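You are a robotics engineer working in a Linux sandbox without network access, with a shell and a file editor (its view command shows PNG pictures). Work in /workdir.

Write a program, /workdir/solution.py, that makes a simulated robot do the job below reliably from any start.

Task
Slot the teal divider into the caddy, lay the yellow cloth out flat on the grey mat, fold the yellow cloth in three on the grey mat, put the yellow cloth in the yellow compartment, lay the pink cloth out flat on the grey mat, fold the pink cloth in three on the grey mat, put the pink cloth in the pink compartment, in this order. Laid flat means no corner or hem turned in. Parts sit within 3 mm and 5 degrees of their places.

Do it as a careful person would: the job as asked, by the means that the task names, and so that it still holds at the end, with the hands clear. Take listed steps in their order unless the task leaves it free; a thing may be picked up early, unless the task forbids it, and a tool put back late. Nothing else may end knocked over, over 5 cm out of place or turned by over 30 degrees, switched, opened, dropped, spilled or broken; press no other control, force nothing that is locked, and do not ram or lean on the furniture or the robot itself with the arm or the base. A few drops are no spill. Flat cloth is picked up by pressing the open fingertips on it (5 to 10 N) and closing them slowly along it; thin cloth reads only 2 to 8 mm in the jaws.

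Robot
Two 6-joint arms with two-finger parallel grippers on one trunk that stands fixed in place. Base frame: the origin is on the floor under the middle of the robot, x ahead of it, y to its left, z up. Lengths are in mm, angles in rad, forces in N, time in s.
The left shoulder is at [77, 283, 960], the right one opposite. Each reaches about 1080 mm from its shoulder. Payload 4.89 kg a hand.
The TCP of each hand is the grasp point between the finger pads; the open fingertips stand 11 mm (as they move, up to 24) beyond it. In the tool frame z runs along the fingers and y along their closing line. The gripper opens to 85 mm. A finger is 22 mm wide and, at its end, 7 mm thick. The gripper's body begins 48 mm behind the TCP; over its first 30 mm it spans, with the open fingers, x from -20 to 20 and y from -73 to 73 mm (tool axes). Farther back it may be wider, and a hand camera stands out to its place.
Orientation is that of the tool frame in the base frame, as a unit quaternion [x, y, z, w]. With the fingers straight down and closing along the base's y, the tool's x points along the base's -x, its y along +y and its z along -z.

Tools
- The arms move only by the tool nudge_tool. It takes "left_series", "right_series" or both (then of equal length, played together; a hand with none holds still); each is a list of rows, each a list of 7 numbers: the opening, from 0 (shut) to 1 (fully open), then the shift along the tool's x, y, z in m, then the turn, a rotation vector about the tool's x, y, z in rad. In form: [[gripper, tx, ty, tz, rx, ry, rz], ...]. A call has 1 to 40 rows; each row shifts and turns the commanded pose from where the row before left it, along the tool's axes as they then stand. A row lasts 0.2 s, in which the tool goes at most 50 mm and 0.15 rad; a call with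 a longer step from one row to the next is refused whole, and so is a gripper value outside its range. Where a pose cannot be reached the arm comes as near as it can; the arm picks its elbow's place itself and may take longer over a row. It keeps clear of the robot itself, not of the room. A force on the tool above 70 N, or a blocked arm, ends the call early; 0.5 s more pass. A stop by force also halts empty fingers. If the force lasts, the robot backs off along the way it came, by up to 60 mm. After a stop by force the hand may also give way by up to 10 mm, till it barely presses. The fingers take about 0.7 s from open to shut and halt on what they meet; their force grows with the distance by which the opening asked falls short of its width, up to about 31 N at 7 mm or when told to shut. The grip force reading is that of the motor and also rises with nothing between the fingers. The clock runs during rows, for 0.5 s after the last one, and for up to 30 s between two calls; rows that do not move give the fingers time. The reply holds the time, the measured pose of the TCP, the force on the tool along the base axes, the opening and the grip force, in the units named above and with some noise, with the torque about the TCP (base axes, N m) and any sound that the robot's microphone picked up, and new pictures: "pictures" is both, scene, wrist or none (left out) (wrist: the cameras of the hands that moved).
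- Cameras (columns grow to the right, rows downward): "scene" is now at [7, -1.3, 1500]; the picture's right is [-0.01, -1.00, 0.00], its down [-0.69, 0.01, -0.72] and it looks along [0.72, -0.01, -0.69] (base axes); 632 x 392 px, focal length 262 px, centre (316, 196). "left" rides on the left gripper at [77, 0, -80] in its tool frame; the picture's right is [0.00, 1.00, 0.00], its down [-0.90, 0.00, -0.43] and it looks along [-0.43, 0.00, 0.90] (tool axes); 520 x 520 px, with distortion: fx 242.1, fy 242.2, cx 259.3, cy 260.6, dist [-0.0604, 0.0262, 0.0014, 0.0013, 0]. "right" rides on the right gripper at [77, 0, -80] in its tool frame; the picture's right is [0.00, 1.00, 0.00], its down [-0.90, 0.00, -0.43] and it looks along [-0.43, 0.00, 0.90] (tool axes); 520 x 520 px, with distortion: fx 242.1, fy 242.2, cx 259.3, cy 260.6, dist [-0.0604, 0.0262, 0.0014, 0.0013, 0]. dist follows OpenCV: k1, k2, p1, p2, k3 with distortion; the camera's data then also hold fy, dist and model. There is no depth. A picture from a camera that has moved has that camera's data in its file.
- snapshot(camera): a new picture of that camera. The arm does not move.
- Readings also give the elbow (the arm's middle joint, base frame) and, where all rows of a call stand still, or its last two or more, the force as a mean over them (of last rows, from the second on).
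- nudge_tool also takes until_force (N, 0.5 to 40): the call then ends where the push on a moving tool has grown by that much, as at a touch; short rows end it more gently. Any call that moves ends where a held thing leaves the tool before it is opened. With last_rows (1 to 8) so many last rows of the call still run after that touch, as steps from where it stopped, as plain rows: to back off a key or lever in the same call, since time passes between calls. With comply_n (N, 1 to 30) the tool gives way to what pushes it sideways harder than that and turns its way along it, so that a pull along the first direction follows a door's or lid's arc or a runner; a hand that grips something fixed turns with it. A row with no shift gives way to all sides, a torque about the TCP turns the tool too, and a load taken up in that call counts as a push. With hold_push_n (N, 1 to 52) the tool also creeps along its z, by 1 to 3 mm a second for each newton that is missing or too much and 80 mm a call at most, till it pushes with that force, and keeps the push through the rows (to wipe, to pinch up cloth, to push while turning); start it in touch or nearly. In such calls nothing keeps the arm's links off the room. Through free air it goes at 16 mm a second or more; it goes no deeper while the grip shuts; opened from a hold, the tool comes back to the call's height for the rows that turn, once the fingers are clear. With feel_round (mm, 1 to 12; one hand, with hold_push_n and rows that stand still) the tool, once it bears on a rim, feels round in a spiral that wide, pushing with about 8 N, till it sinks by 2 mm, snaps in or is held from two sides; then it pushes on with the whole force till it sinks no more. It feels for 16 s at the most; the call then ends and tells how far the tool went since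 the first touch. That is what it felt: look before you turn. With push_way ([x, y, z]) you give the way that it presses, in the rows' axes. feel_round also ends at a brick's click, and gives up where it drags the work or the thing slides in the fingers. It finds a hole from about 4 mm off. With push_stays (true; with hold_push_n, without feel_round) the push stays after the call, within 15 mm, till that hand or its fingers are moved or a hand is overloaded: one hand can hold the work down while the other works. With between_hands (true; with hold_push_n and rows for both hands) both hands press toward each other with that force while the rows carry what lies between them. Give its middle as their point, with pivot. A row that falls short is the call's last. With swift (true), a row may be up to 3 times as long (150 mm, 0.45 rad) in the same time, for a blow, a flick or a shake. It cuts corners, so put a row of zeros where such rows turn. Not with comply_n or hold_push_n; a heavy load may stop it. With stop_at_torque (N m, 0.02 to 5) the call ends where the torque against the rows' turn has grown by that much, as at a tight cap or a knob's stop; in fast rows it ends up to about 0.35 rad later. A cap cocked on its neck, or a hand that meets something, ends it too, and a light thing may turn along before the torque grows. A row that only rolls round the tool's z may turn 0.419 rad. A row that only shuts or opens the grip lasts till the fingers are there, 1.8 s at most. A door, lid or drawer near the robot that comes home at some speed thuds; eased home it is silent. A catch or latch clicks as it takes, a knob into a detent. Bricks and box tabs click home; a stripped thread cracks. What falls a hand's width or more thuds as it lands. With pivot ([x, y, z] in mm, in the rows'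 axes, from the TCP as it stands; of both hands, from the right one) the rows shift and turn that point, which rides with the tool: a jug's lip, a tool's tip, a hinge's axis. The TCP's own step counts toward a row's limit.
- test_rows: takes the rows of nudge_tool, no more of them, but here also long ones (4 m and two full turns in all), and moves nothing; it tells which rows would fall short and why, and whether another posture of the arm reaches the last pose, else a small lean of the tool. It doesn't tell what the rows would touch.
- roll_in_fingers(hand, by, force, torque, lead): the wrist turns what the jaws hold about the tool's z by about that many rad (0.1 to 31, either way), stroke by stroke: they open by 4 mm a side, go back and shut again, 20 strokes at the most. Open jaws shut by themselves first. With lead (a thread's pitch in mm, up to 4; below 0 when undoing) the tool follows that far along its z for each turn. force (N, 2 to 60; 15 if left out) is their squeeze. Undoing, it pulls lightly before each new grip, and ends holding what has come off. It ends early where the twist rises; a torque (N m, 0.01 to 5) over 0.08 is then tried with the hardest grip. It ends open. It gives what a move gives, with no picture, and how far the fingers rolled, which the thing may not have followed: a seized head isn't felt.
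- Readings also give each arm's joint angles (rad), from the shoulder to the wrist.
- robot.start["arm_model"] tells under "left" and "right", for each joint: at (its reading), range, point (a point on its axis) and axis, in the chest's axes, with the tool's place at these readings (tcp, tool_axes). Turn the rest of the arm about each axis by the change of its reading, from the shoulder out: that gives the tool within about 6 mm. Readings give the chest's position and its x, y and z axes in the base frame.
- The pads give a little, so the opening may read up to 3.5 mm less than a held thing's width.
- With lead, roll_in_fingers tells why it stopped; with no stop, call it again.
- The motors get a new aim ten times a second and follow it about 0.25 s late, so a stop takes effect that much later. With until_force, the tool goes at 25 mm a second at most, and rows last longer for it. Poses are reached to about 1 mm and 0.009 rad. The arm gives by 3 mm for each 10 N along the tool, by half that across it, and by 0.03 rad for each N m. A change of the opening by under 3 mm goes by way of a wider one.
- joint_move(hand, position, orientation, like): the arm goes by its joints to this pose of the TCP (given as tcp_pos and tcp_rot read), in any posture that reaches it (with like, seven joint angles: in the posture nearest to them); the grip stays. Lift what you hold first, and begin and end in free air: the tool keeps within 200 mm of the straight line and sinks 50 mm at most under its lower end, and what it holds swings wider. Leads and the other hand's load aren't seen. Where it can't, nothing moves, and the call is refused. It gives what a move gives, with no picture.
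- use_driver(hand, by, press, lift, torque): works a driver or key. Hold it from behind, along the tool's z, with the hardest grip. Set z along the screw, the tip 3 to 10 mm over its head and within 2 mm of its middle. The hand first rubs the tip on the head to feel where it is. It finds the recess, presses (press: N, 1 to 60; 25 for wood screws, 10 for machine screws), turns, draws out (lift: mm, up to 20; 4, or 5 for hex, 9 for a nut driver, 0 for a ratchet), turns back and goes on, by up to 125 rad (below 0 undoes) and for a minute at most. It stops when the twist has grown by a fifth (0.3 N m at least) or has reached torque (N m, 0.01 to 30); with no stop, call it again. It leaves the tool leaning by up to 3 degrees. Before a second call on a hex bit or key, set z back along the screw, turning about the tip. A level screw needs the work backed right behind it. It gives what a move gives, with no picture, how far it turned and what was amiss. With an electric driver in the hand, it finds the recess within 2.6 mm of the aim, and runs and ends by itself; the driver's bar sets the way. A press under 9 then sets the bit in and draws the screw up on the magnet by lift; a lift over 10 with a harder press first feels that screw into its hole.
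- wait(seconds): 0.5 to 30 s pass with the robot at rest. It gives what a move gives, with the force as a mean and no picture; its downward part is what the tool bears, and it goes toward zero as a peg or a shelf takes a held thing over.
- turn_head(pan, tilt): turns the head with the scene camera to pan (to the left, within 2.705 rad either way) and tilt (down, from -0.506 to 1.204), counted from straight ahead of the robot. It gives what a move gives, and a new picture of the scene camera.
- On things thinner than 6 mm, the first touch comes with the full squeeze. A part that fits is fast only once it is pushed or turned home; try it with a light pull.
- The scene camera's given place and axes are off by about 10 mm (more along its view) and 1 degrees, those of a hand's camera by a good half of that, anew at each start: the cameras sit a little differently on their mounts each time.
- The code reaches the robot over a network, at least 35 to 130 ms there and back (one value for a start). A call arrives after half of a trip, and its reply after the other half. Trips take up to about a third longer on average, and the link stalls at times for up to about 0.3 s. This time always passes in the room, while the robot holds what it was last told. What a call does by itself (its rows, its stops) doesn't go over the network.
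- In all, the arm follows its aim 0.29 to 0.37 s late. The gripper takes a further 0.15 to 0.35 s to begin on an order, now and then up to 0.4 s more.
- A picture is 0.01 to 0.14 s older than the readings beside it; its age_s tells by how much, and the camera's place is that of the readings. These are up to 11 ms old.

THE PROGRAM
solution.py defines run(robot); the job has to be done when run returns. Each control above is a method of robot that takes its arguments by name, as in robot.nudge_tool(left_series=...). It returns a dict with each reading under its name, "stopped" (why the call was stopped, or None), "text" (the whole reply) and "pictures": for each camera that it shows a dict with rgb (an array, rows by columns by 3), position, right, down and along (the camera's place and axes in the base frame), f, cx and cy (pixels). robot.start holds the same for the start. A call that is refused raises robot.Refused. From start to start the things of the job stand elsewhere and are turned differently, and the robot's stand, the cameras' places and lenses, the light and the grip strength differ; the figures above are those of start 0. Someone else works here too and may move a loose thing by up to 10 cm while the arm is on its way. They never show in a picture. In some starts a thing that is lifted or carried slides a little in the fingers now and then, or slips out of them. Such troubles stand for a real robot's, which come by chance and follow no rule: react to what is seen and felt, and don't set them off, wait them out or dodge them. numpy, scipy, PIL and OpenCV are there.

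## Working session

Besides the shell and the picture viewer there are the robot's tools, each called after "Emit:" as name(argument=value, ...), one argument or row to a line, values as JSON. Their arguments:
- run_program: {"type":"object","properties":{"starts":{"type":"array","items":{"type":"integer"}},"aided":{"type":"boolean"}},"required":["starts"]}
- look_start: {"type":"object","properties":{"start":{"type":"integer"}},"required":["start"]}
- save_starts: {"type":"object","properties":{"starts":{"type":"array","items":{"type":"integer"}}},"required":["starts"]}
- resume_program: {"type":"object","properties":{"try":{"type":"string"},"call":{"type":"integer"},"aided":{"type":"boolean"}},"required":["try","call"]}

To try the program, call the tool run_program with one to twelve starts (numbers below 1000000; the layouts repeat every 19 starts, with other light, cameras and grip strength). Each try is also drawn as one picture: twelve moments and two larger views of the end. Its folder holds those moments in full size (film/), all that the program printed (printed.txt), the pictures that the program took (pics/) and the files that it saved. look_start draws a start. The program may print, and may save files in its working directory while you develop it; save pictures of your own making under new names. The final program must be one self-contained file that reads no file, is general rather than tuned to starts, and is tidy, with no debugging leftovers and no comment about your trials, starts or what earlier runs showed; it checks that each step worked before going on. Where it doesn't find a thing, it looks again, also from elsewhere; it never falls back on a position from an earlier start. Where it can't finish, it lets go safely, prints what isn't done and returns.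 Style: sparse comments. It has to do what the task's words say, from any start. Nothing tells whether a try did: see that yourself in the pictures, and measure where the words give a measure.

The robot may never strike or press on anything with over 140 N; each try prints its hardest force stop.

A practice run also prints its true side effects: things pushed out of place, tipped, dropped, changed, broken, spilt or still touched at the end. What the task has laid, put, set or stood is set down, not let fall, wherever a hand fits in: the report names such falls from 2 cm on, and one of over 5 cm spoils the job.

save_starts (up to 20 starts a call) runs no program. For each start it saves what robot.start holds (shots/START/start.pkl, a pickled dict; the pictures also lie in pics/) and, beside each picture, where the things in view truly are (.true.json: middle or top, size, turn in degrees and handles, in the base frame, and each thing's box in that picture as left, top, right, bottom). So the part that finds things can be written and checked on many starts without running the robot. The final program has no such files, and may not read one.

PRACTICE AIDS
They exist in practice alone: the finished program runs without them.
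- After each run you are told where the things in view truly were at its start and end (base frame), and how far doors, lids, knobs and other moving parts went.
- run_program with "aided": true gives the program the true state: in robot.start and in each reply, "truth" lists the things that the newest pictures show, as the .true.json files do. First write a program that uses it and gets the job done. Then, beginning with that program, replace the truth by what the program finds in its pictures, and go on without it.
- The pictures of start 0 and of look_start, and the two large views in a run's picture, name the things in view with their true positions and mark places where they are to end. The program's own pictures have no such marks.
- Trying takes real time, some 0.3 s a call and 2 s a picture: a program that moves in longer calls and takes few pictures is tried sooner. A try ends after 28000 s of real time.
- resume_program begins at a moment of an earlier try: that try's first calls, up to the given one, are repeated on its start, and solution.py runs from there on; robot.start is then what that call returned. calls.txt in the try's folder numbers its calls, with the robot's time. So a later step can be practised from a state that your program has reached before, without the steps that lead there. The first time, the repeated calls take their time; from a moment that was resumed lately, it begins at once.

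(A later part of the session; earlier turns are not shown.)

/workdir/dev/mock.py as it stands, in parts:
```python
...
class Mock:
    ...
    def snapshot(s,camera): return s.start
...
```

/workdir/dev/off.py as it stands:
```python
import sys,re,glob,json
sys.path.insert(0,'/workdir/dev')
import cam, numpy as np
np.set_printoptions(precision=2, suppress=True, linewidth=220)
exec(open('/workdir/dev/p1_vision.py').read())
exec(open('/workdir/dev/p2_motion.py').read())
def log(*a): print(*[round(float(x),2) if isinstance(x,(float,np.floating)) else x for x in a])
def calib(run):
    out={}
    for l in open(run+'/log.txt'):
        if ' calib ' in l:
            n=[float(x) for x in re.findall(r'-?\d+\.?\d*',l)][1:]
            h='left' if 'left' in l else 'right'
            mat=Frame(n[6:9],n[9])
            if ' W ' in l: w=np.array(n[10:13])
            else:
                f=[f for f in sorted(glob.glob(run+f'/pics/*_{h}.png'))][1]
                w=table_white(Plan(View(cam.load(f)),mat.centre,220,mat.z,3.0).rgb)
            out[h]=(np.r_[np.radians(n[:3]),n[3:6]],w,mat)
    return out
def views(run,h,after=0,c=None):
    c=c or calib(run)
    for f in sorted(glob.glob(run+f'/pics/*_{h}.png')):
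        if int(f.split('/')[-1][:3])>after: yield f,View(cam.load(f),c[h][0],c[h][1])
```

View /workdir/v/seqA.png

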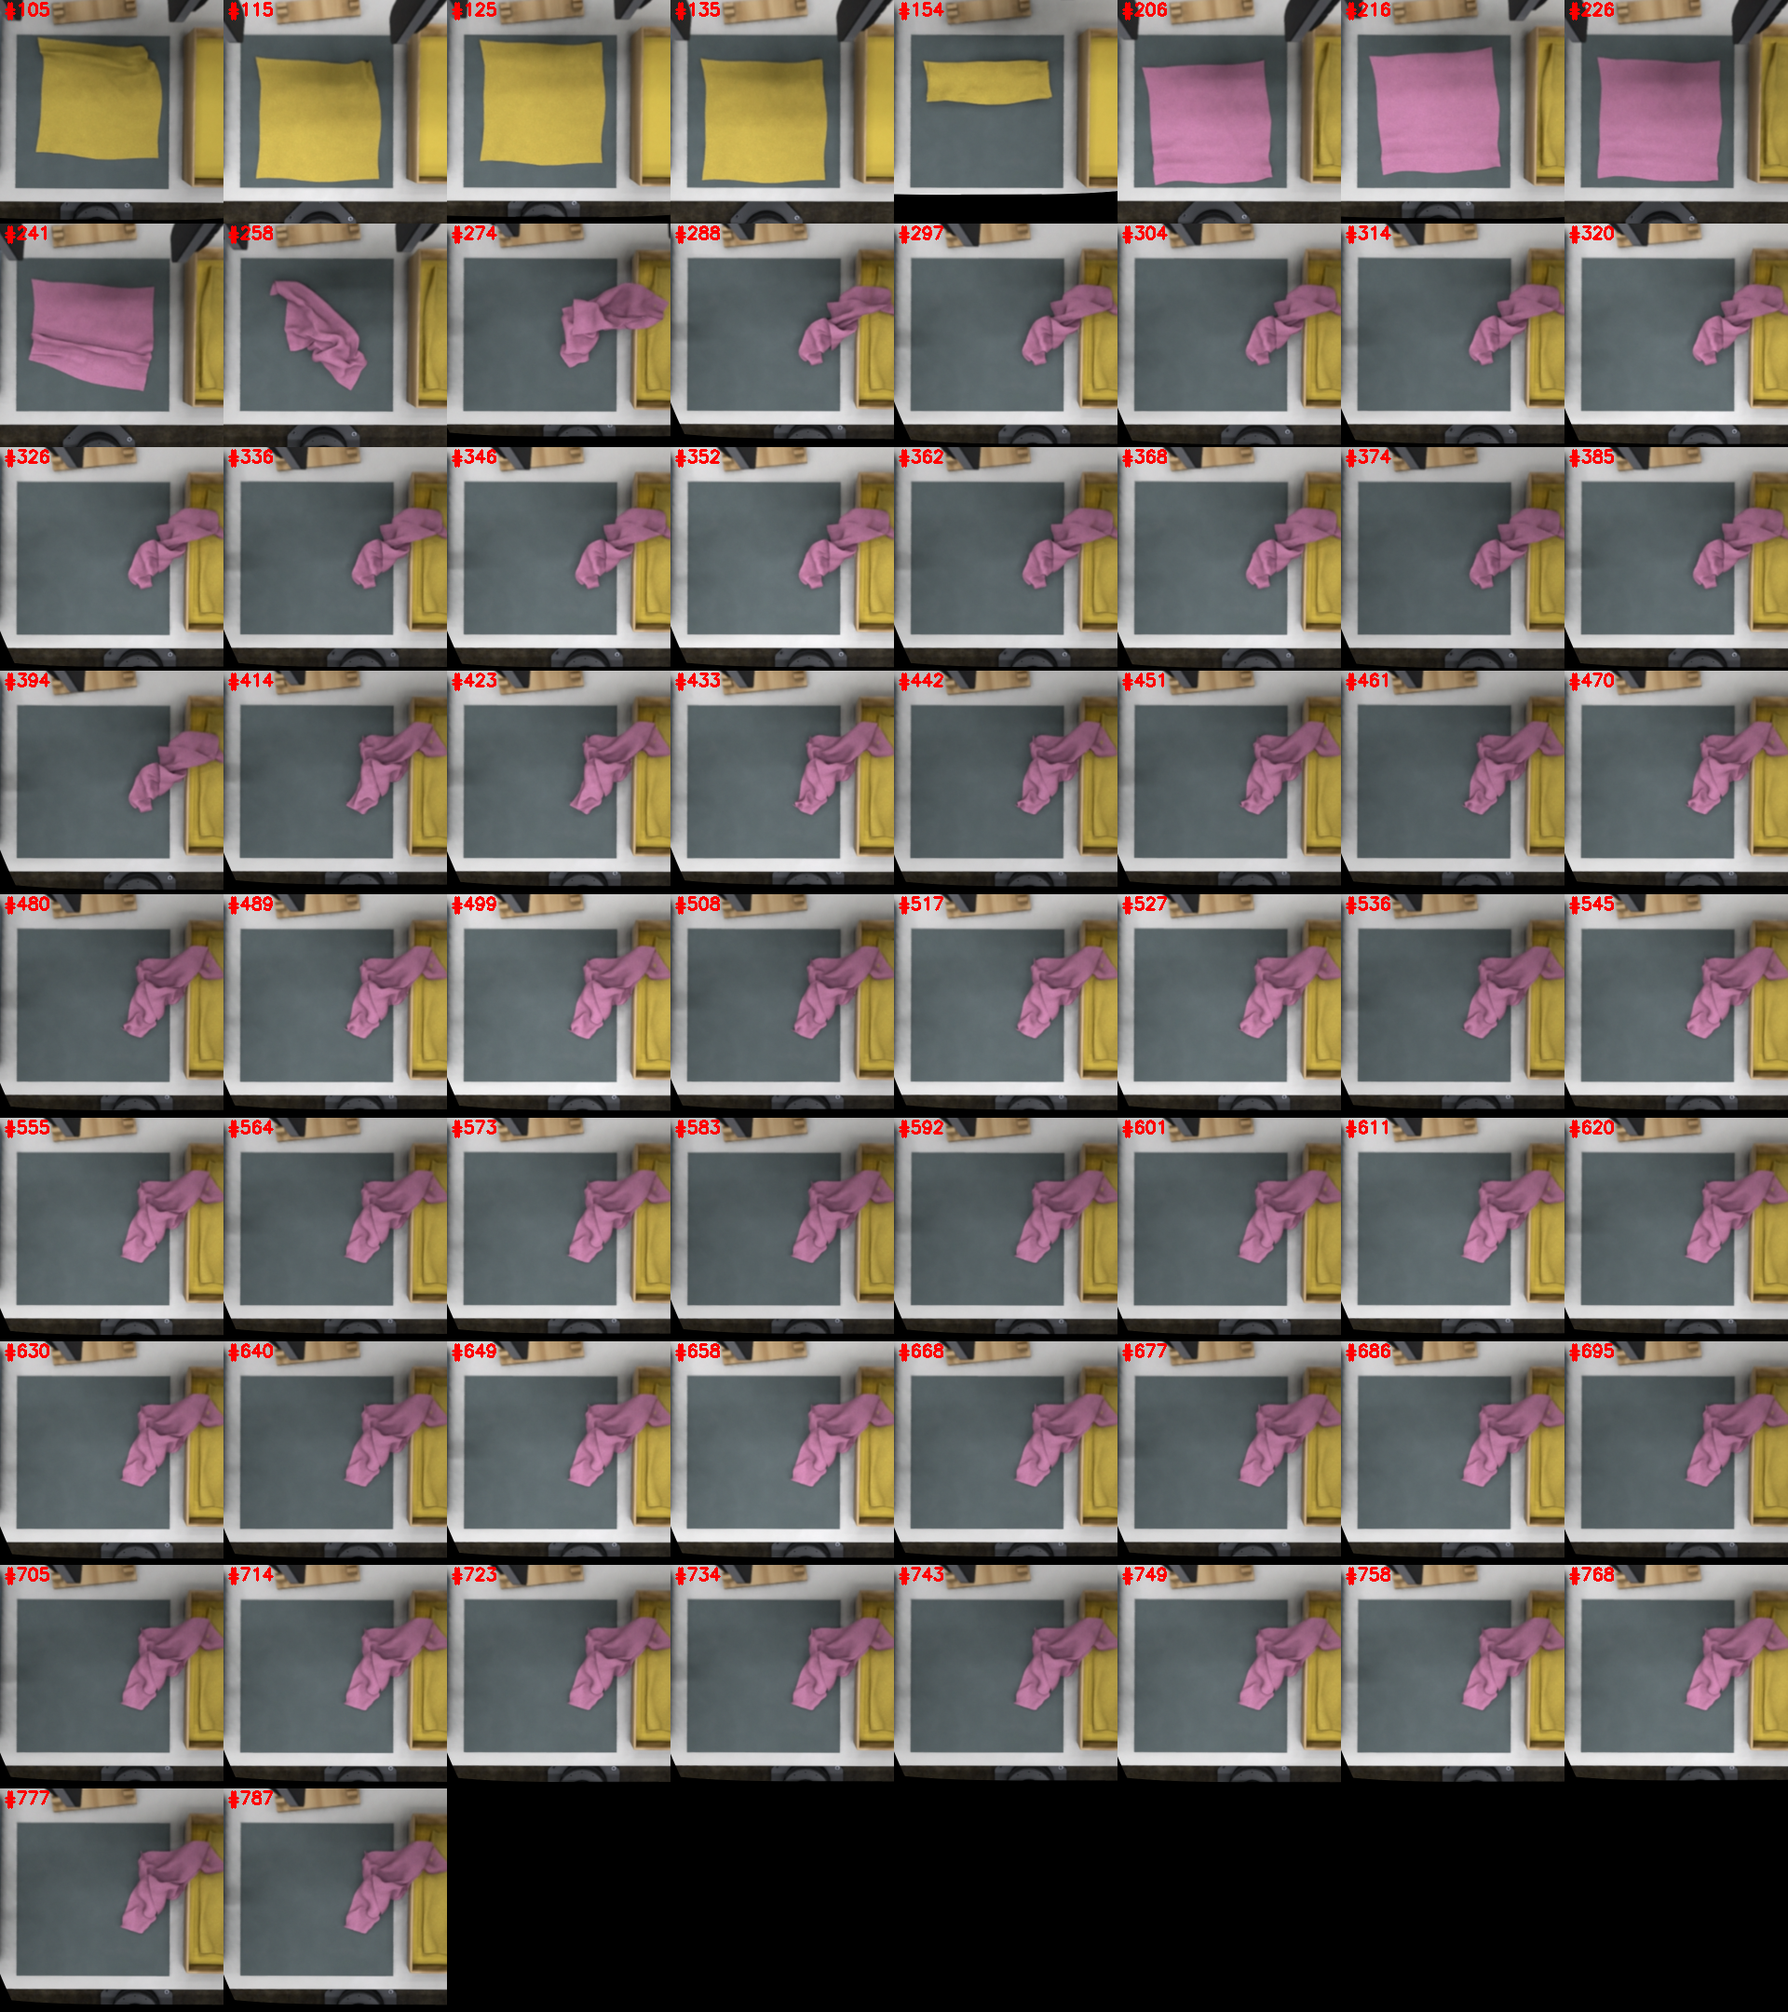

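View /workdir/v/seqB.png

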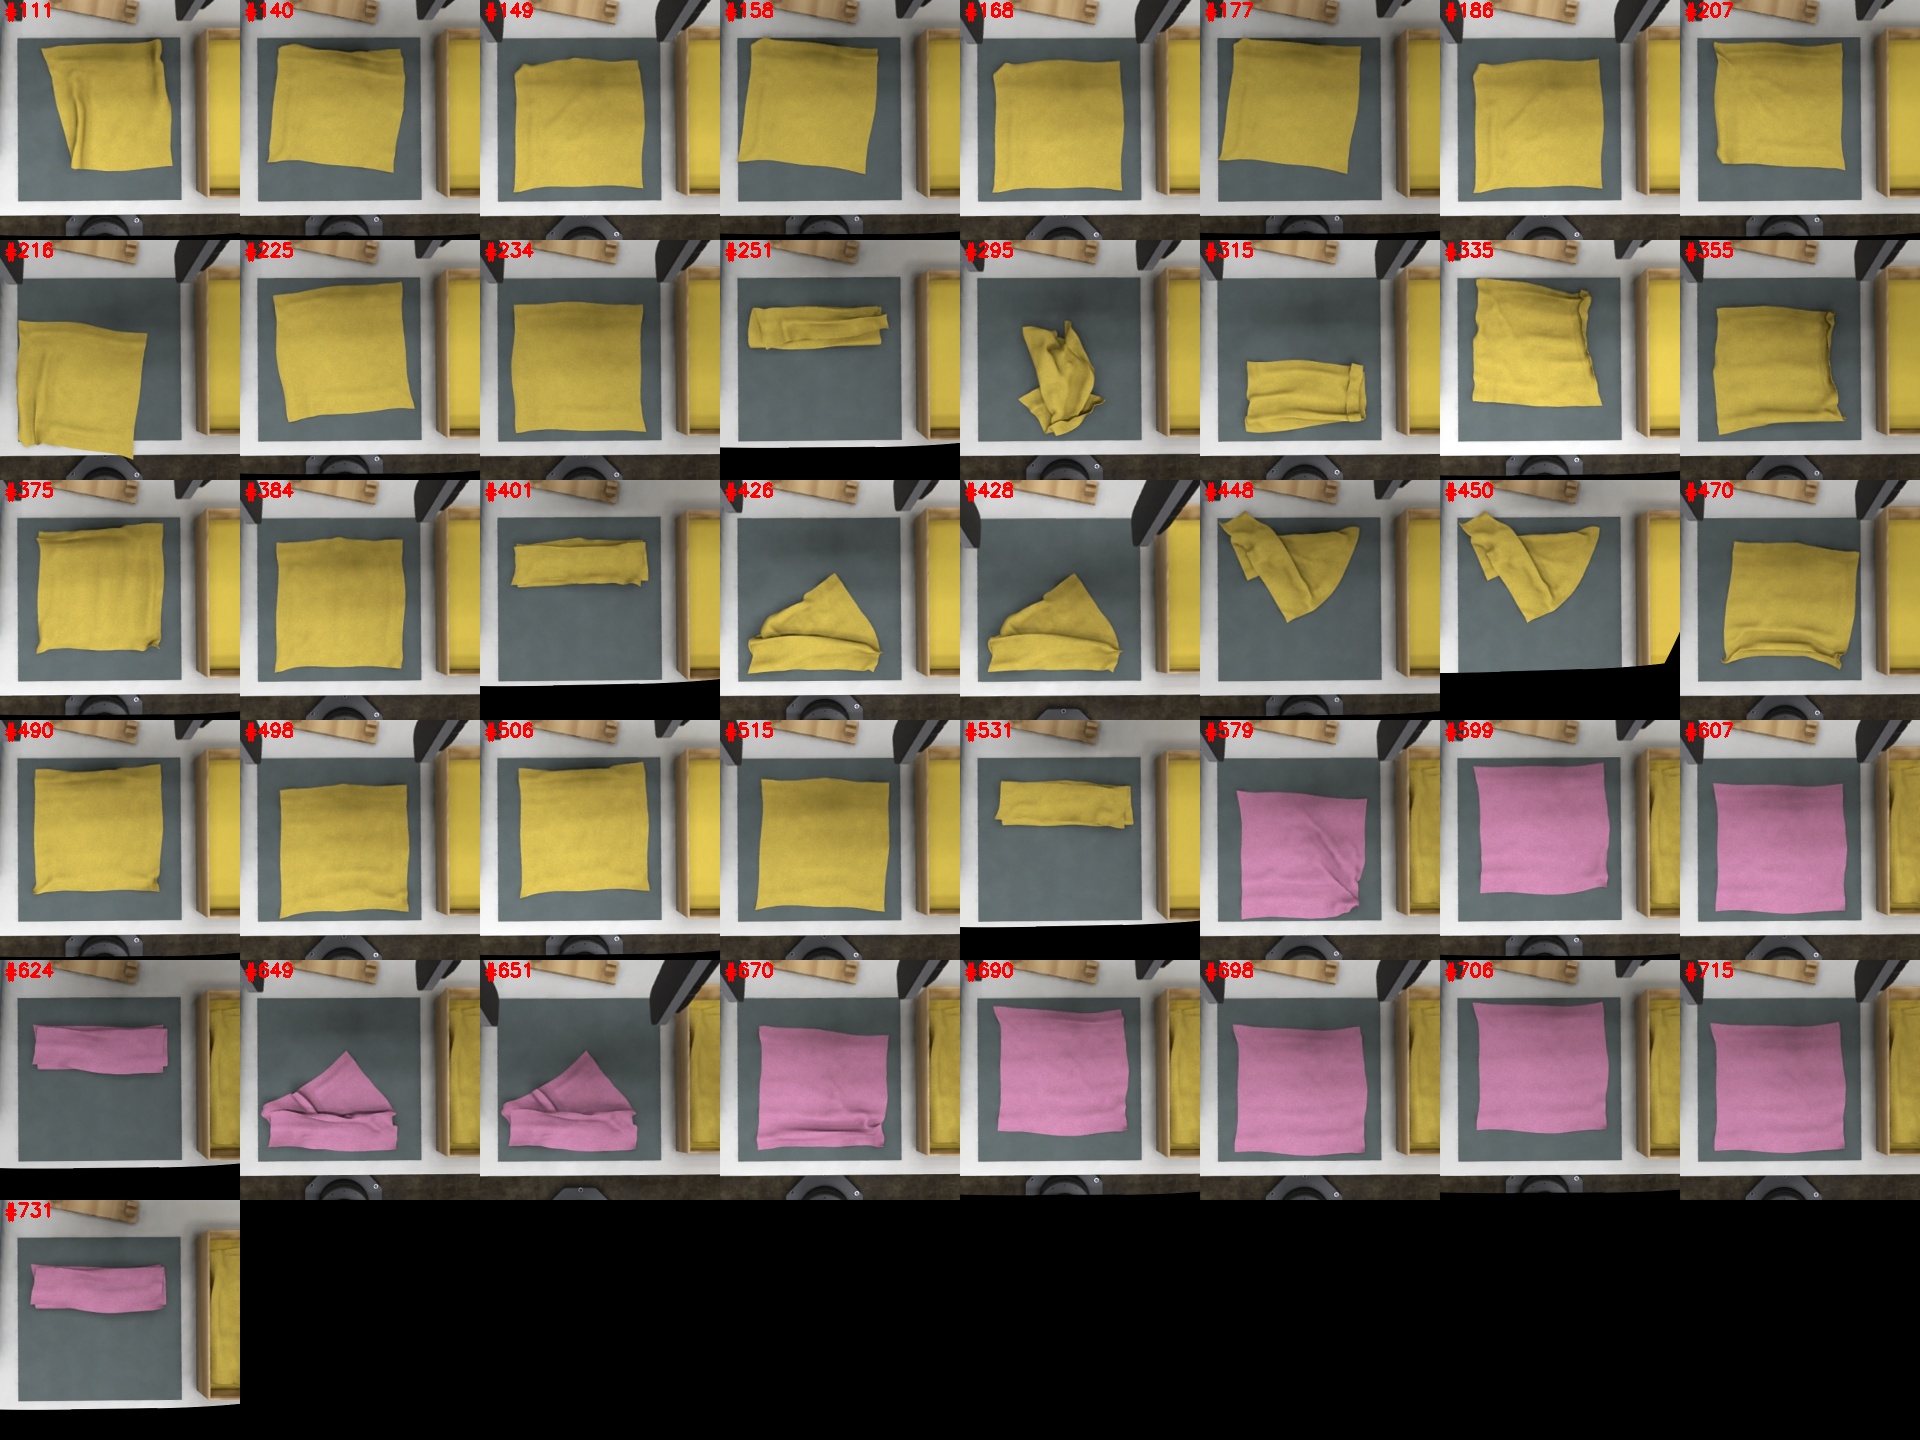

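```bash
cd /workdir && ls runs/043_start881079 && sed -n '200,300p' runs/043_start881079/calls.txt | cut -c1-200
```

```text
calls.txt
film
film.png
pics
printed.txt
solution.py
200 373.9 s nudge_tool
201 375.7 s nudge_tool
202 377.4 s nudge_tool
203 379.1 s nudge_tool
204 380.4 s nudge_tool
205 381.2 s nudge_tool
206 384.2 s nudge_tool
207 384.3 s snapshot
208 388.4 s nudge_tool
209 389.5 s nudge_tool
210 389.5 s snapshot
211 392.2 s nudge_tool
212 394.9 s nudge_tool
213 397.5 s nudge_tool
214 398.4 s nudge_tool
215 400.8 s nudge_tool
216 403.6 s nudge_tool
217 405.3 s nudge_tool
218 408.4 s nudge_tool
219 409.3 s nudge_tool
220 410.4 s turn_head
221 410.4 s snapshot
222 413.7 s nudge_tool
223 413.8 s snapshot
224 419.2 s nudge_tool
225 420.2 s nudge_tool
226 420.3 s snapshot
227 423.1 s nudge_tool
228 425.7 s nudge_tool
229 428.4 s nudge_tool
230 429.2 s nudge_tool
231 430.9 s nudge_tool
232 433.6 s nudge_tool
233 435.9 s nudge_tool
234 440.1 s nudge_tool
235 441.2 s turn_head
236 441.3 s snapshot
237 444.1 s nudge_tool
238 444.2 s snapshot
239 447.5 s nudge_tool
240 452.3 s nudge_tool
241 453.4 s nudge_tool
242 456.1 s nudge_tool
243 458.8 s nudge_tool
244 461.4 s nudge_tool
245 462.8 s nudge_tool
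246 465.2 s nudge_tool
247 469.7 s nudge_tool
248 470.8 s turn_head
249 470.9 s snapshot
250 474.2 s nudge_tool
251 474.3 s snapshot
252 476.9 s nudge_tool
253 482.4 s nudge_tool
254 483.5 s nudge_tool
255 485.1 s nudge_tool
256 487.8 s nudge_tool
257 489.9 s nudge_tool
258 491.1 s nudge_tool
259 495.4 s nudge_tool
260 495.4 s snapshot
261 500.6 s nudge_tool
262 501.6 s nudge_tool
263 501.7 s snapshot
264 502.6 s nudge_tool
265 506.8 s nudge_tool
266 506.9 s snapshot
267 510.3 s nudge_tool
268 514.9 s nudge_tool
269 516.0 s nudge_tool
270 517.7 s nudge_tool
271 520.3 s nudge_tool
272 522.4 s nudge_tool
273 523.6 s nudge_tool
274 527.9 s nudge_tool
275 528.0 s snapshot
276 533.3 s nudge_tool
277 534.4 s nudge_tool
278 534.5 s snapshot
279 535.3 s nudge_tool
280 539.6 s nudge_tool
281 539.6 s snapshot
282 545.0 s nudge_tool
283 546.1 s nudge_tool
284 546.1 s snapshot
285 547.0 s nudge_tool
286 551.3 s nudge_tool
287 551.3 s snapshot
288 553.9 s nudge_tool
289 558.6 s nudge_tool
290 559.6 s nudge_tool
291 561.3 s nudge_tool
292 563.9 s nudge_tool
293 566.4 s nudge_tool
294 567.6 s nudge_tool
295 571.9 s nudge_tool
296 572.0 s snapshot
297 574.6 s nudge_tool
298 579.3 s nudge_tool
299 580.3 s nudge_tool
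300 581.9 s nudge_tool
```

```bash
cd /workdir && cat dev/resume.py dev/restore.py dev/dbg.py; cat dev/e27.py
```

```text
import sys,re
sys.argv=sys.argv
exec(open('/workdir/dev/off.py').read())
run='runs/'+sys.argv[1]; c=calib(run)
s='''

def restore(robot):
    arms = Arms(robot); _ARMS.append(arms)
    table = Table.__new__(Table); table.arms = arms; table.mats = {}
'''
for h in HANDS:
    m,w,mat=c[h]
    s+=f"    arms.mount['{h}'] = np.array({[round(float(x),5) for x in m]}); arms.white['{h}'] = np.array({[round(float(x),1) for x in w]}); table.mats['{h}'] = Frame({[round(float(x),2) for x in mat.centre]}, {mat.yaw})\n"
    s+=f"    log('calib', '{h}', np.degrees(arms.mount['{h}'][:3]), arms.mount['{h}'][3:], table.mats['{h}'].centre, table.mats['{h}'].yaw, 'W', arms.white['{h}'])\n"
s+='''    table.mat = table.mats['right']; table.caddy = Frame(table.mat.point(5, -325, 3), 0); table.yellow_side = 1
    return arms, table
'''
open('dev/restore.py','w').write(s)


def restore(robot):
    arms = Arms(robot); _ARMS.append(arms)
    table = Table.__new__(Table); table.arms = arms; table.mats = {}
    arms.mount['left'] = np.array([-0.00209, -0.00908, -0.00175, 0.36, -1.89, -10.5]); arms.white['left'] = np.array([149.6, 154.2, 152.9]); table.mats['left'] = Frame([760.29, -124.61, 739.31], -0.41)
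    log('calib', 'left', np.degrees(arms.mount['left'][:3]), arms.mount['left'][3:], table.mats['left'].centre, table.mats['left'].yaw, 'W', arms.white['left'])
    arms.mount['right'] = np.array([0.00105, 0.00541, 0.00227, -0.03, -5.78, 8.99]); arms.white['right'] = np.array([159.9, 162.0, 159.2]); table.mats['right'] = Frame([759.54, -125.62, 740.35], -0.07)
    log('calib', 'right', np.degrees(arms.mount['right'][:3]), arms.mount['right'][3:], table.mats['right'].centre, table.mats['right'].yaw, 'W', arms.white['right'])
    table.mat = table.mats['right']; table.caddy = Frame(table.mat.point(5, -325, 3), 0); table.yellow_side = 1
    return arms, table

np.set_printoptions(precision=2, suppress=True, linewidth=220)
_LOG = []
_ARMS = []


def log(*a):
    t = _ARMS[0].now.get('time_s', 0) if _ARMS else 0
    with open('log.txt', 'a') as f:
        print('%6.1f' % t, *[round(float(x), 2) if isinstance(x, (float, np.floating)) else x for x in a], file=f)


def truth(arms, name):
    t = [t for t in arms.robot.snapshot(camera='scene').get('truth', []) if name + ' cloth' == t['name']]
    if t:
        c = np.array(t[0].get('corners', np.zeros((4, 3))))
        log('truth', t[0]['centre'], c.astype(int).tolist(), 'top', t[0].get('top_z'), 'sides', np.linalg.norm(c - np.roll(c, 1, 0), axis=1).round())


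def oblique(arms, mat, yaw=90):
    arms.rise(HANDS, mat.z + 110)
    arms.travel(left=Pose(mat.point(0, 330, 260)), right=camera_on(mat.point(0, 0, 0), yaw, 330, 58))
    arms.look('right')

_LAYOUTS = [(760,-25,792,311),(660,-75,685,230),(760,-125,798,194),(710,25,797,307),(610,-75,644,258),(660,25,696,342),(660,-25,748,296),(710,-25,827,280),(610,-75,726,243),(710,-25,750,277),(660,25,762,319),(660,25,703,317),(710,75,774,375),(660,-25,734,298),(710,-75,722,210),(660,75,688,382),(610,-75,704,250),(760,25,791,314),(660,-75,779,207)]


def layout(robot):
    t = {t['name']: t.get('top') or t.get('centre') for t in robot.start['truth']}
    c = (np.array(t['yellow cloth'][:2]) + t['pink cloth'][:2]) / 2
    return int(np.argmin(np.linalg.norm(np.array(_LAYOUTS) - (t['grey mat'][:2] + list(c)), axis=1)))


def thing(reply, name):
    return [t for t in reply['truth'] if t['name'] == name][0]


_N = [0]


def picture(plan, tag):
    _N[0] += 1
    cv2.imwrite('top%02d_%s.png' % (_N[0], tag), np.clip(plan.rgb * 215, 0, 255).astype(np.uint8).transpose(1, 0, 2)[::-1, ::-1, ::-1])


def show(cloth, sheet):
    picture(sheet.plan, cloth.name)
    k = [(e, s) for e in (-1, 1) for s in (-1, 1)]
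    log('SHEET', _N[0], cloth.mat.local(sheet.frame.centre).round(), round(sheet.frame.yaw), 'size', sheet.size.round(), 'side', round(np.sqrt(sheet.area)),
        'ang', [round(sheet.corner_angle(*c)) for c in CORNERS], 'sides', sheet.sides().round(),
        'top', [(t.get('top_z', 0) - 743, [round(np.linalg.norm(np.array(t['corners'])[:, :2] - sheet.corner(*c)[:2], axis=1).min()) for c in CORNERS])
                for t in getattr(cloth.arms, 'truth', []) if t['name'] == cloth.name + ' cloth' and len(t.get('corners', [])) == 4])


def _look(self, camera):
    reply = self.robot.snapshot(camera=camera)
    self.truth = reply.get('truth') or []
    return View(reply['pictures'][camera], self.mount[camera], self.white[camera])


Arms.look = _look


def in_caddy(cloth):
    arms, goal = cloth.arms, cloth.compartment()
    arms.rise(HANDS, goal.z + 110)
    arms.travel(left=arms.parking('left'))
    arms.travel(right=camera_on(goal.centre, 0, 330, 5))
    picture(Plan(arms.look('right'), goal.centre, 260, goal.z + 5), 'caddy')
    log('CADDY', [(Frame(goal.centre, goal.yaw - 90).local(t['corners']).round().astype(int).tolist(), t['top_z'] - 743) for t in arms.truth if t['name'] == cloth.name + ' cloth'])


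def curtain(view, a, b):
    _N[0] += 1
    u, z = np.meshgrid(np.arange(-260, 260.), np.arange(-260, 260.))
    rgb = view.sample((a + b) / 2 + u[..., None] * unit(b - a) - (z[..., None] + 80) * UP)
    cv2.imwrite('top%02d_curtain.png' % _N[0], np.clip(rgb * 215, 0, 255).astype(np.uint8)[..., ::-1])


def state(div):
    arms = div.arms
    aim, tool = arms.aim['right'], arms.measured('right')
    t = {t['name']: t for t in arms.robot.snapshot(camera='left').get('truth') or []}
    out = []
    for k, v in t.items():
        if 'divider' in k or 'caddy' in k:
            out.append((k[:12], div.table.caddy.local(v.get('centre') or v.get('top')).round(1).tolist(), round((v.get('centre') or v.get('top'))[2], 1), v.get('yaw')))
    log('    lag', aim.pos - tool.pos, (aim.rot * tool.rot.inv()).as_rotvec() * 150, out)


def run(robot):
    arms = Arms(robot); _ARMS.append(arms)
    table = Table(arms)
    Divider(table).slot_in()
    table.yellow_side = 1
    Cloth.compartment = lambda self: Frame(self.table.caddy.point(0, -65), self.table.caddy.yaw + 90)
    Cloth.compartment_below = lambda *a: True
    Cloth.is_stored = lambda self, e: in_caddy(self) or True
    release = Cloth.release

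    def shown(self, h, goal):
        if h == 'left':
            arms.look('scene')
        release(self, h, goal)
    Cloth.release = shown
    look = Cloth.look

    def capped(self):
        if arms.now['time_s'] > 520:
            raise Failed('time')
        return look(self)
    Cloth.look = capped
    try:
        Cloth(table, 'yellow').put_away()
    except (Failed, Slipped) as e:
        log('FAILED', e)
```

View /workdir/runs/043_start881079/film.png

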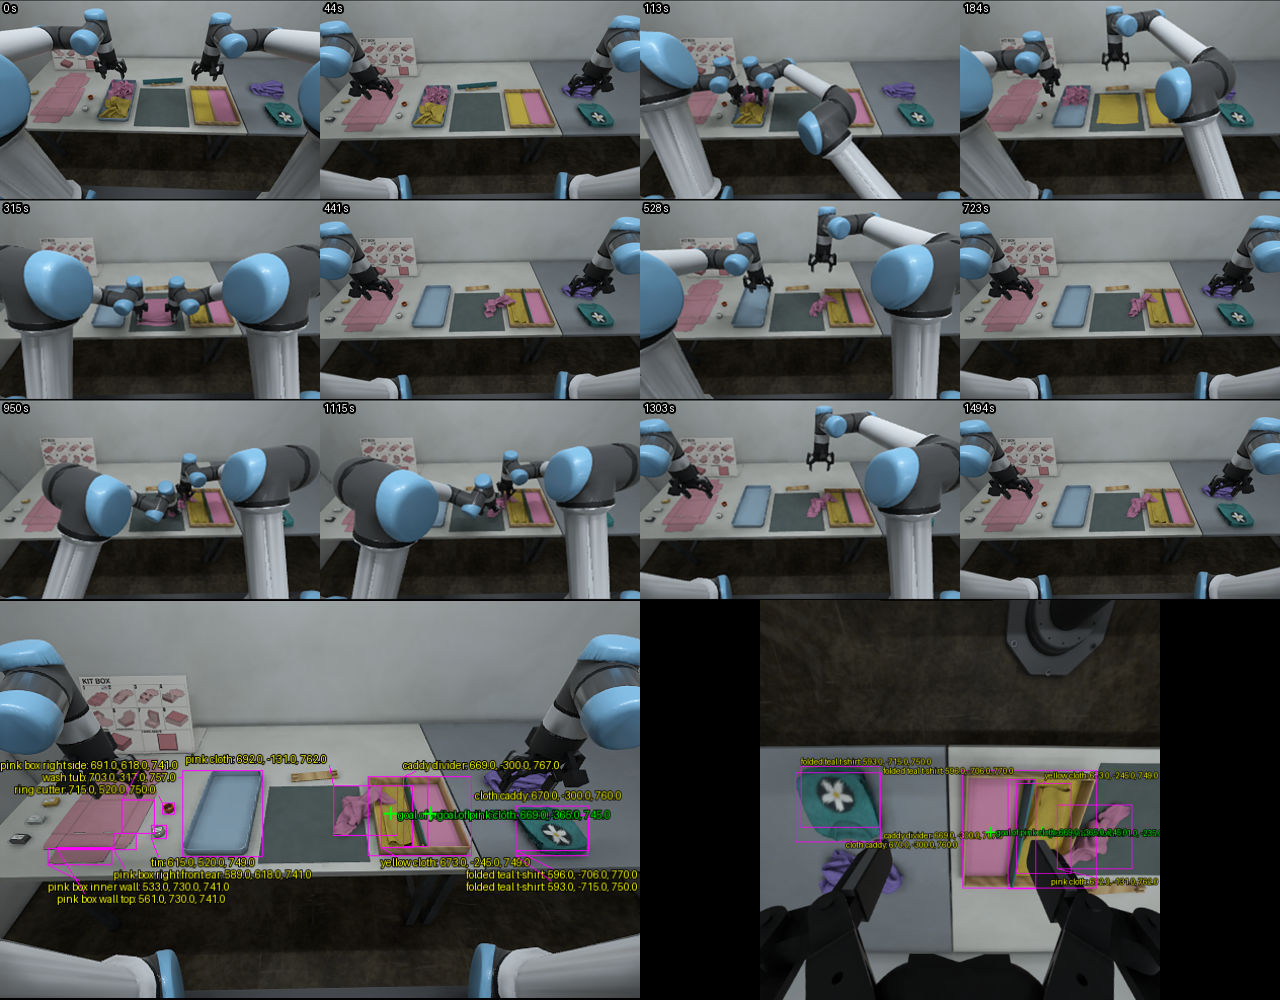

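```bash
cd /workdir && sed -n '190,206p' runs/043_start881079/calls.txt && cat > solution.py <<'E'
import numpy as np, cv2
def run(robot):
    s=robot.start
    print(s['stopped'], {k:s[k] for k in s if 'grip' in k or 'tcp_pos' in k or 'contact' in k})
    ims=[cv2.resize(np.asarray(robot.snapshot(camera=c)['pictures'][c]['rgb'],np.uint8),(w,520)) for c,w in (('left',520),('scene',838),('right',520))]
    cv2.imwrite('three.png',np.hstack(ims)[...,::-1])
    for _ in range(3):
        r=robot.wait(seconds=0.5); print(r['left_grip_width'],r['right_grip_width'])
E
```

```text
190 355.6 s nudge_tool
191 356.4 s nudge_tool
192 359.6 s nudge_tool
193 359.7 s snapshot
194 363.3 s nudge_tool
195 364.3 s nudge_tool
196 364.4 s snapshot
197 367.0 s nudge_tool
198 369.7 s nudge_tool
199 372.5 s nudge_tool
200 373.9 s nudge_tool
201 375.7 s nudge_tool
202 377.4 s nudge_tool
203 379.1 s nudge_tool
204 380.4 s nudge_tool
205 381.2 s nudge_tool
206 384.2 s nudge_tool
```

Emit:
resume_program(
  try="043_start881079",
  call=215,
)

```text
start 881079: the program ran to its end; ended at 404 s after 6 calls; force stops 0; side effects: polish pink is still touched; picture: runs/044_start881079/film.png
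truly, at the start (base frame, mm): caddy divider middle [878.0, 23.0, 768.0], turned -84.0 degrees; yellow cloth middle [614.0, 315.0, 756.0]; grey mat top [660.0, 25.0, 742.0], turned -90.0 degrees; yellow compartment top [665.0, -235.0, 745.0], turned -90.0 degrees; pink cloth middle [789.0, 315.0, 757.0]; pink compartment top [665.0, -365.0, 745.0], turned -90.0 degrees; cloth caddy middle [665.0, -300.0, 760.0], turned -90.0 degrees; wash tub middle [703.0, 317.0, 757.0], turned -91.0 degrees; tin middle [615.0, 520.0, 749.0], turned -78.0 degrees; ring cutter middle [715.0, 520.0, 750.0], turned -90.0 degrees; divider rest middle [878.0, 23.0, 749.0], turned -84.0 degrees
truly, at the end (base frame, mm): caddy divider middle [668.0, -300.0, 767.0], turned -1.0 degrees; yellow cloth middle [672.0, -244.0, 749.0]; grey mat top [660.0, 25.0, 742.0], turned -90.0 degrees; yellow compartment top [670.0, -235.0, 745.0], turned -91.0 degrees; pink cloth middle [635.0, 39.0, 820.0]; pink compartment top [668.0, -365.0, 745.0], turned -91.0 degrees; wash tub middle [703.0, 317.0, 757.0], turned -91.0 degrees; cloth caddy middle [669.0, -300.0, 760.0], turned -91.0 degrees; divider rest middle [878.0, 23.0, 749.0], turned -84.0 degrees; ring cutter middle [715.0, 520.0, 750.0], turned -90.0 degrees; tin middle [615.0, 520.0, 749.0], turned -78.0 degrees
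truly, parts that move: pink box right front ear turns from 90 (shut) to 0 (open) degrees: -0 at the start, -0 to -0 on the way, -0 at the end; pink box right side turns from 90 (shut) to 0 (open) degrees: 0 at the start, 0 to 0 on the way, 0 at the end; pink box inner wall turns from 90 (shut) to 0 (open) degrees: -0 at the start, -0 to -0 on the way, -0 at the end; pink box wall top turns from 90 (shut) to 0 (open) degrees: -0 at the start, -0 to -0 on the way, -0 at the end; pink box front wall turns from 90 (shut) to 0 (open) degrees: -0 at the start, -0 to -0 on the way, -0 at the end; pink box right back ear turns from 90 (shut) to 0 (open) degrees: 0 at the start, 0 to 0 on the way, 0 at the end; pink box right lid wing turns from 90 (shut) to 0 (open) degrees: 0 at the start, 0 to 0 on the way, 0 at the end; pink box back wall turns from 90 (shut) to 0 (open) degrees: -0 at the start, -0 to -0 on the way, -0 at the end
stopped in row 9 (right hand): the held thing left the tool; the commanded pose is now the measured one {'left_tcp_pos': [661.1, 144.3, 975.0], 'left_contact_force': [-0.5, -2.2, -2.5], 'left_grip_width': 2.0, 'left_grip_force': 28.1, 'right_tcp_pos': [649.9, -85.5, 979.3], 'right_contact_force': [-0.9, 0.8, -0.6], 'right_grip_width': 0.0, 'right_grip_force': 14.1}
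2.0 0.0
2.0 0.0
2.0 0.0
```

```bash
ls -dt /workdir/runs/* | head -2
```

```text
/workdir/runs/044_start881079
/workdir/runs/043_start352156
```

View /workdir/runs/044_start881079/three.png

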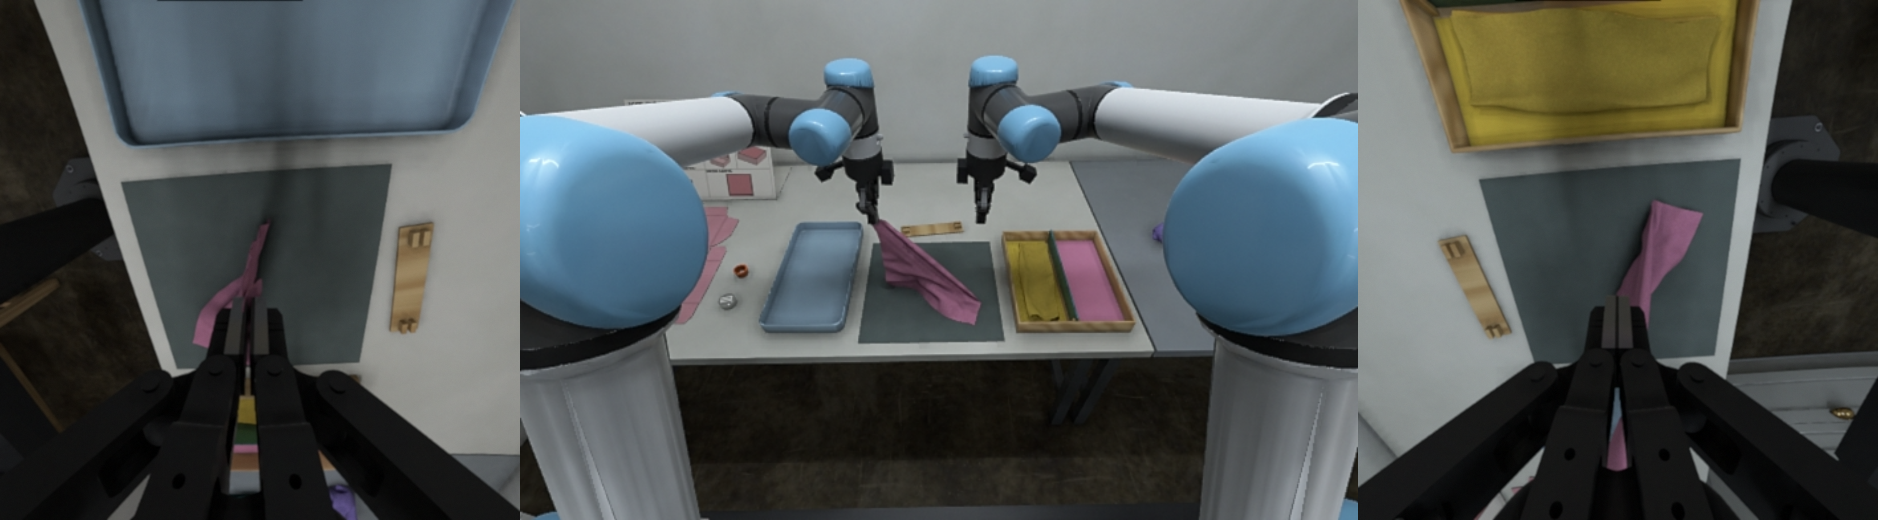

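```bash
cd /workdir && cp dev/final_043.py solution.py; grep -h -B3 -A6 LOST runs/0[34]*_start*/log.txt | cut -c1-170 | head -90; grep -c LOST runs/0[234]*_start*/log.txt | grep -v ':0'
```

```text
 137.0    stopped: stopped in row 10 (left hand): the force on the tool changed by as much as was asked; the commanded pose now lies on the row's line, as far along as th
 137.0   span 183.37
 143.2    stopped: stopped in row 6 (right hand): the held thing left the tool; the commanded pose is now the measured one
 143.2    LOST ['right'] [0.3]
 166.1 SHEET 2 [-11. -22.] 4 size [251. 119.] side 144 ang [163, 123, 107, 138] sides [234.  63. 236.  57.] top [(41.0, [5, 7, 2, 4])]
 166.1   take left [758.58  62.24 740.73] 0 -76.93 [0. 0. 0.]
 166.1   take right [771.58   6.24 740.73] 0 103.07 [0. 0. 0.]
 170.2    stopped: stopped in row 1 (left hand): the arm was blocked (hand on the other arm); the commanded pose is now the measured one
 171.3   unmoved 0.04
 172.7    stopped: stopped in row 2 (left hand): the force on the tool changed by as much as was asked; the commanded pose now lies on the row's line, as far along as the
--
 429.6    stopped: stopped in row 7 (right hand): the held thing left the tool; the commanded pose is now the measured one
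 429.6   shut [('left', 2.6), ('right', 2.4)]
 431.1   pinched [('left', 9.5), ('right', 14.3)]
 435.8    LOST ['left', 'right'] [0.0, 0.1]
 447.8   fit_caddy [ 770.4  -348.52   -0.43  149.18    8.36] 0.12 [60, 20, 20, 51, 20, 20]
 447.8   caddy [-0.57 -0.45] [-0.58  0.  ]
 456.5 SHEET 14 [-14.   2.] 0 size [239. 269.] side 244 ang [110, 102, 90, 115] sides [223. 255. 233. 256.] top [(21.0, [3, 4, 5, 2])]
 456.5   take left [867.37 107.2  740.9 ] 0 -91.12 [0. 0. 0.]
 456.5   take right [ 862.37 -148.8   740.9 ] 0 88.88 [0. 0. 0.]
 461.4   unmoved 0.04
--
 327.4    stopped: stopped in row 10 (right hand): the held thing left the tool; the commanded pose is now the measured one
 327.4   shut [('left', 2.0), ('right', 0.2)]
 329.1   pinched [('left', 2.0), ('right', 1.8)]
 331.7    LOST ['right'] [0.0]
 355.9   fit_caddy [ 768.88 -449.54   -0.16  148.98    8.55] 0.11 [60, 20, 20, 60, 20, 20]
 355.9   caddy [-0.35  0.28] [-0.38  0.12]
 358.5 SHEET 8 [-17. -40.] 16 size [211. 188.] side 160 ang [166, 102, 90, 103] sides [127. 148. 188. 184.] top [(39.0, [9, 7, 3, 8])]
 358.5   take left [800.54 -53.62 741.35] 0 -72.26 [0. 0. 0.]
 358.5   take right [ 856.54 -228.62  741.35] 2 107.74 [0. 0. 0.]
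 364.1   unmoved 0.08
--
2499.0   touch [2.  8.7] [(array([0. , 0.8, 7.4]), [0.06, -0.17, 0.02]), (array([-0.8, -0.6,  7.7]), [-0.04, 0.08, 0.01])]
2501.8   shut [('left', 4.5), ('right', 1.4)]
2503.5   pinched [('left', 3.6), ('right', 1.4)]
2506.1    LOST ['right'] [0.0]
2522.9 FAILED the yellow cloth could not be folded and put away
--
  42.6   fit_caddy [ 716.7  -299.76   -0.34  148.76    9.  ] 0.07 [60, 20, 20, 51, 20, 12]
  50.1   standing [924.67  16.17 767.26] 86.61 298.71
  59.7 closed 4.6 [-0.02  0.05  0.13] [0.0, 0.02, -0.01]
  62.0    LOST ['right'] [0.1]
  62.9    stopped: stopped in row 1 (right hand): the held thing left the tool; the commanded pose is now the measured one
  72.3 lying? [960.39 -12.16 745.76] 300.72 43.4 86.65
  72.3 flat grasp right [ 952.95 -139.1   754.65] 86.65 [ 1.05 17.97  0.  ]
  79.8    stopped: stopped in row 7 (right hand): the force on the tool changed by as much as was asked; the commanded pose now lies on the row's line, as far along as th
  82.4 flat closed 0.1 8.64 [-0.96  0.1   2.89]
  93.8 lying? [1020.35  -45.08  745.76] 294.95 45.88 80.54
--
 721.1   shut [('left', 8.8), ('right', 2.0)]
 722.0   pinched [('left', 8.8), ('right', 2.0)]
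 727.4    stopped: stopped in row 4 (left hand): the force on the tool changed by as much as was asked; the commanded pose now lies on the row's line, as far along as the
 727.4    LOST ['left'] [0.2]
--
 679.0    stopped: stopped in row 7 (left hand): the held thing left the tool; the commanded pose is now the measured one
 679.0   shut [('left', 1.8), ('right', 1.6)]
 680.6   pinched [('left', 9.8), ('right', 4.9)]
 683.1    LOST ['left', 'right'] [0.0, 0.0]
--
 224.9   shut [('left', 3.0), ('right', 2.0)]
 225.8   pinched [('left', 1.8), ('right', 2.0)]
 230.8    stopped: stopped in row 3 (left hand): the force on the tool changed by as much as was asked; the commanded pose now lies on the row's line, as far along as the
 230.8    LOST ['left'] [0.6]
 253.0 SHEET 8 [-14.  22.] 34 size [262. 152.] side 158 ang [109, 162, 125, 113] sides [266.  24. 244.  89.] top [(37.0, [3, 13, 11, 3])]
 253.0   take left [772.77  29.69 742.13] 10 -165.76 [ 0.  0. -0.]
 253.0   take right [512.77 -36.31 742.13] 38 14.24 [25.95  6.59  0.  ]
 253.0   apart 221.08
 260.5   unmoved 0.02
 263.5    stopped: stopped in row 5 (left hand): the force on the tool changed by as much as was asked; the commanded pose now lies on the row's line, as far along as the
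--
  94.8   shut [('left', 2.0), ('right', 7.7)]
  95.7   pinched [('left', 2.0), ('right', 7.3)]
 100.9    stopped: stopped in row 4 (left hand): the force on the tool changed by as much as was asked; the commanded pose now lies on the row's line, as far along as the
 100.9    LOST ['right'] [0.2]
 120.8 SHEET 3 [ -1. -26.] 5 size [281.  97.] side 141 ang [141, 102, 156, 136] sides [272.  38. 273.  28.] top [(47.0, [4, 2, 4, 2])]
 120.8   take left [616.34  31.71 740.41] 18 -2.67 [27.93 -1.3   0.  ]
 120.8   take right [895.34  18.71 740.41] 24 177.33 [0. 0. 0.]
 120.8   apart 228.32
 130.3   unmoved 0.07
 133.3    stopped: stopped in row 5 (left hand): the force on the tool changed by as much as was asked; the commanded pose now lies on the row's line, as far along as the
--
 386.8   shut [('left', 2.0), ('right', 1.3)]
 387.7   pinched [('left', 1.6), ('right', 1.3)]
 394.1    stopped: stopped in row 5 (left hand): the force on the tool changed by as much as was asked; the commanded pose now lies on the row's line, as far along as the
 394.1    LOST ['left'] [0.2]
 405.3    stopped: stopped in row 25 (right hand): the held thing left the tool; the commanded pose is now the measured one
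 405.3    LOST ['right'] [0.0]
 416.6 SHEET 13 [ 29. -21.] -3 size [320. 124.] side 154 ang [103, 112, 122, 120] sides [312.  20. 316.  22.] top [(34.0, [3, 1, 3, 6])]
 416.6   take left [630.09  18.96 740.41] 38 -19.03 [24.4  -8.42  0.  ]
runs/023_start73/log.txt:1
runs/029_start80/log.txt:1
runs/031_start105/log.txt:1
runs/031_start95/log.txt:1
runs/031_start97/log.txt:2
runs/031_start98/log.txt:1
runs/033_start100/log.txt:1
runs/033_start102/log.txt:1
runs/033_start70/log.txt:1
runs/033_start74/log.txt:3
runs/033_start95/log.txt:2
runs/033_start99/log.txt:1
runs/034_start124/log.txt:1
runs/036_start12/log.txt:1
runs/037_start131/log.txt:2
runs/037_start154/log.txt:1
runs/037_start173/log.txt:1
runs/039_start40/log.txt:1
```

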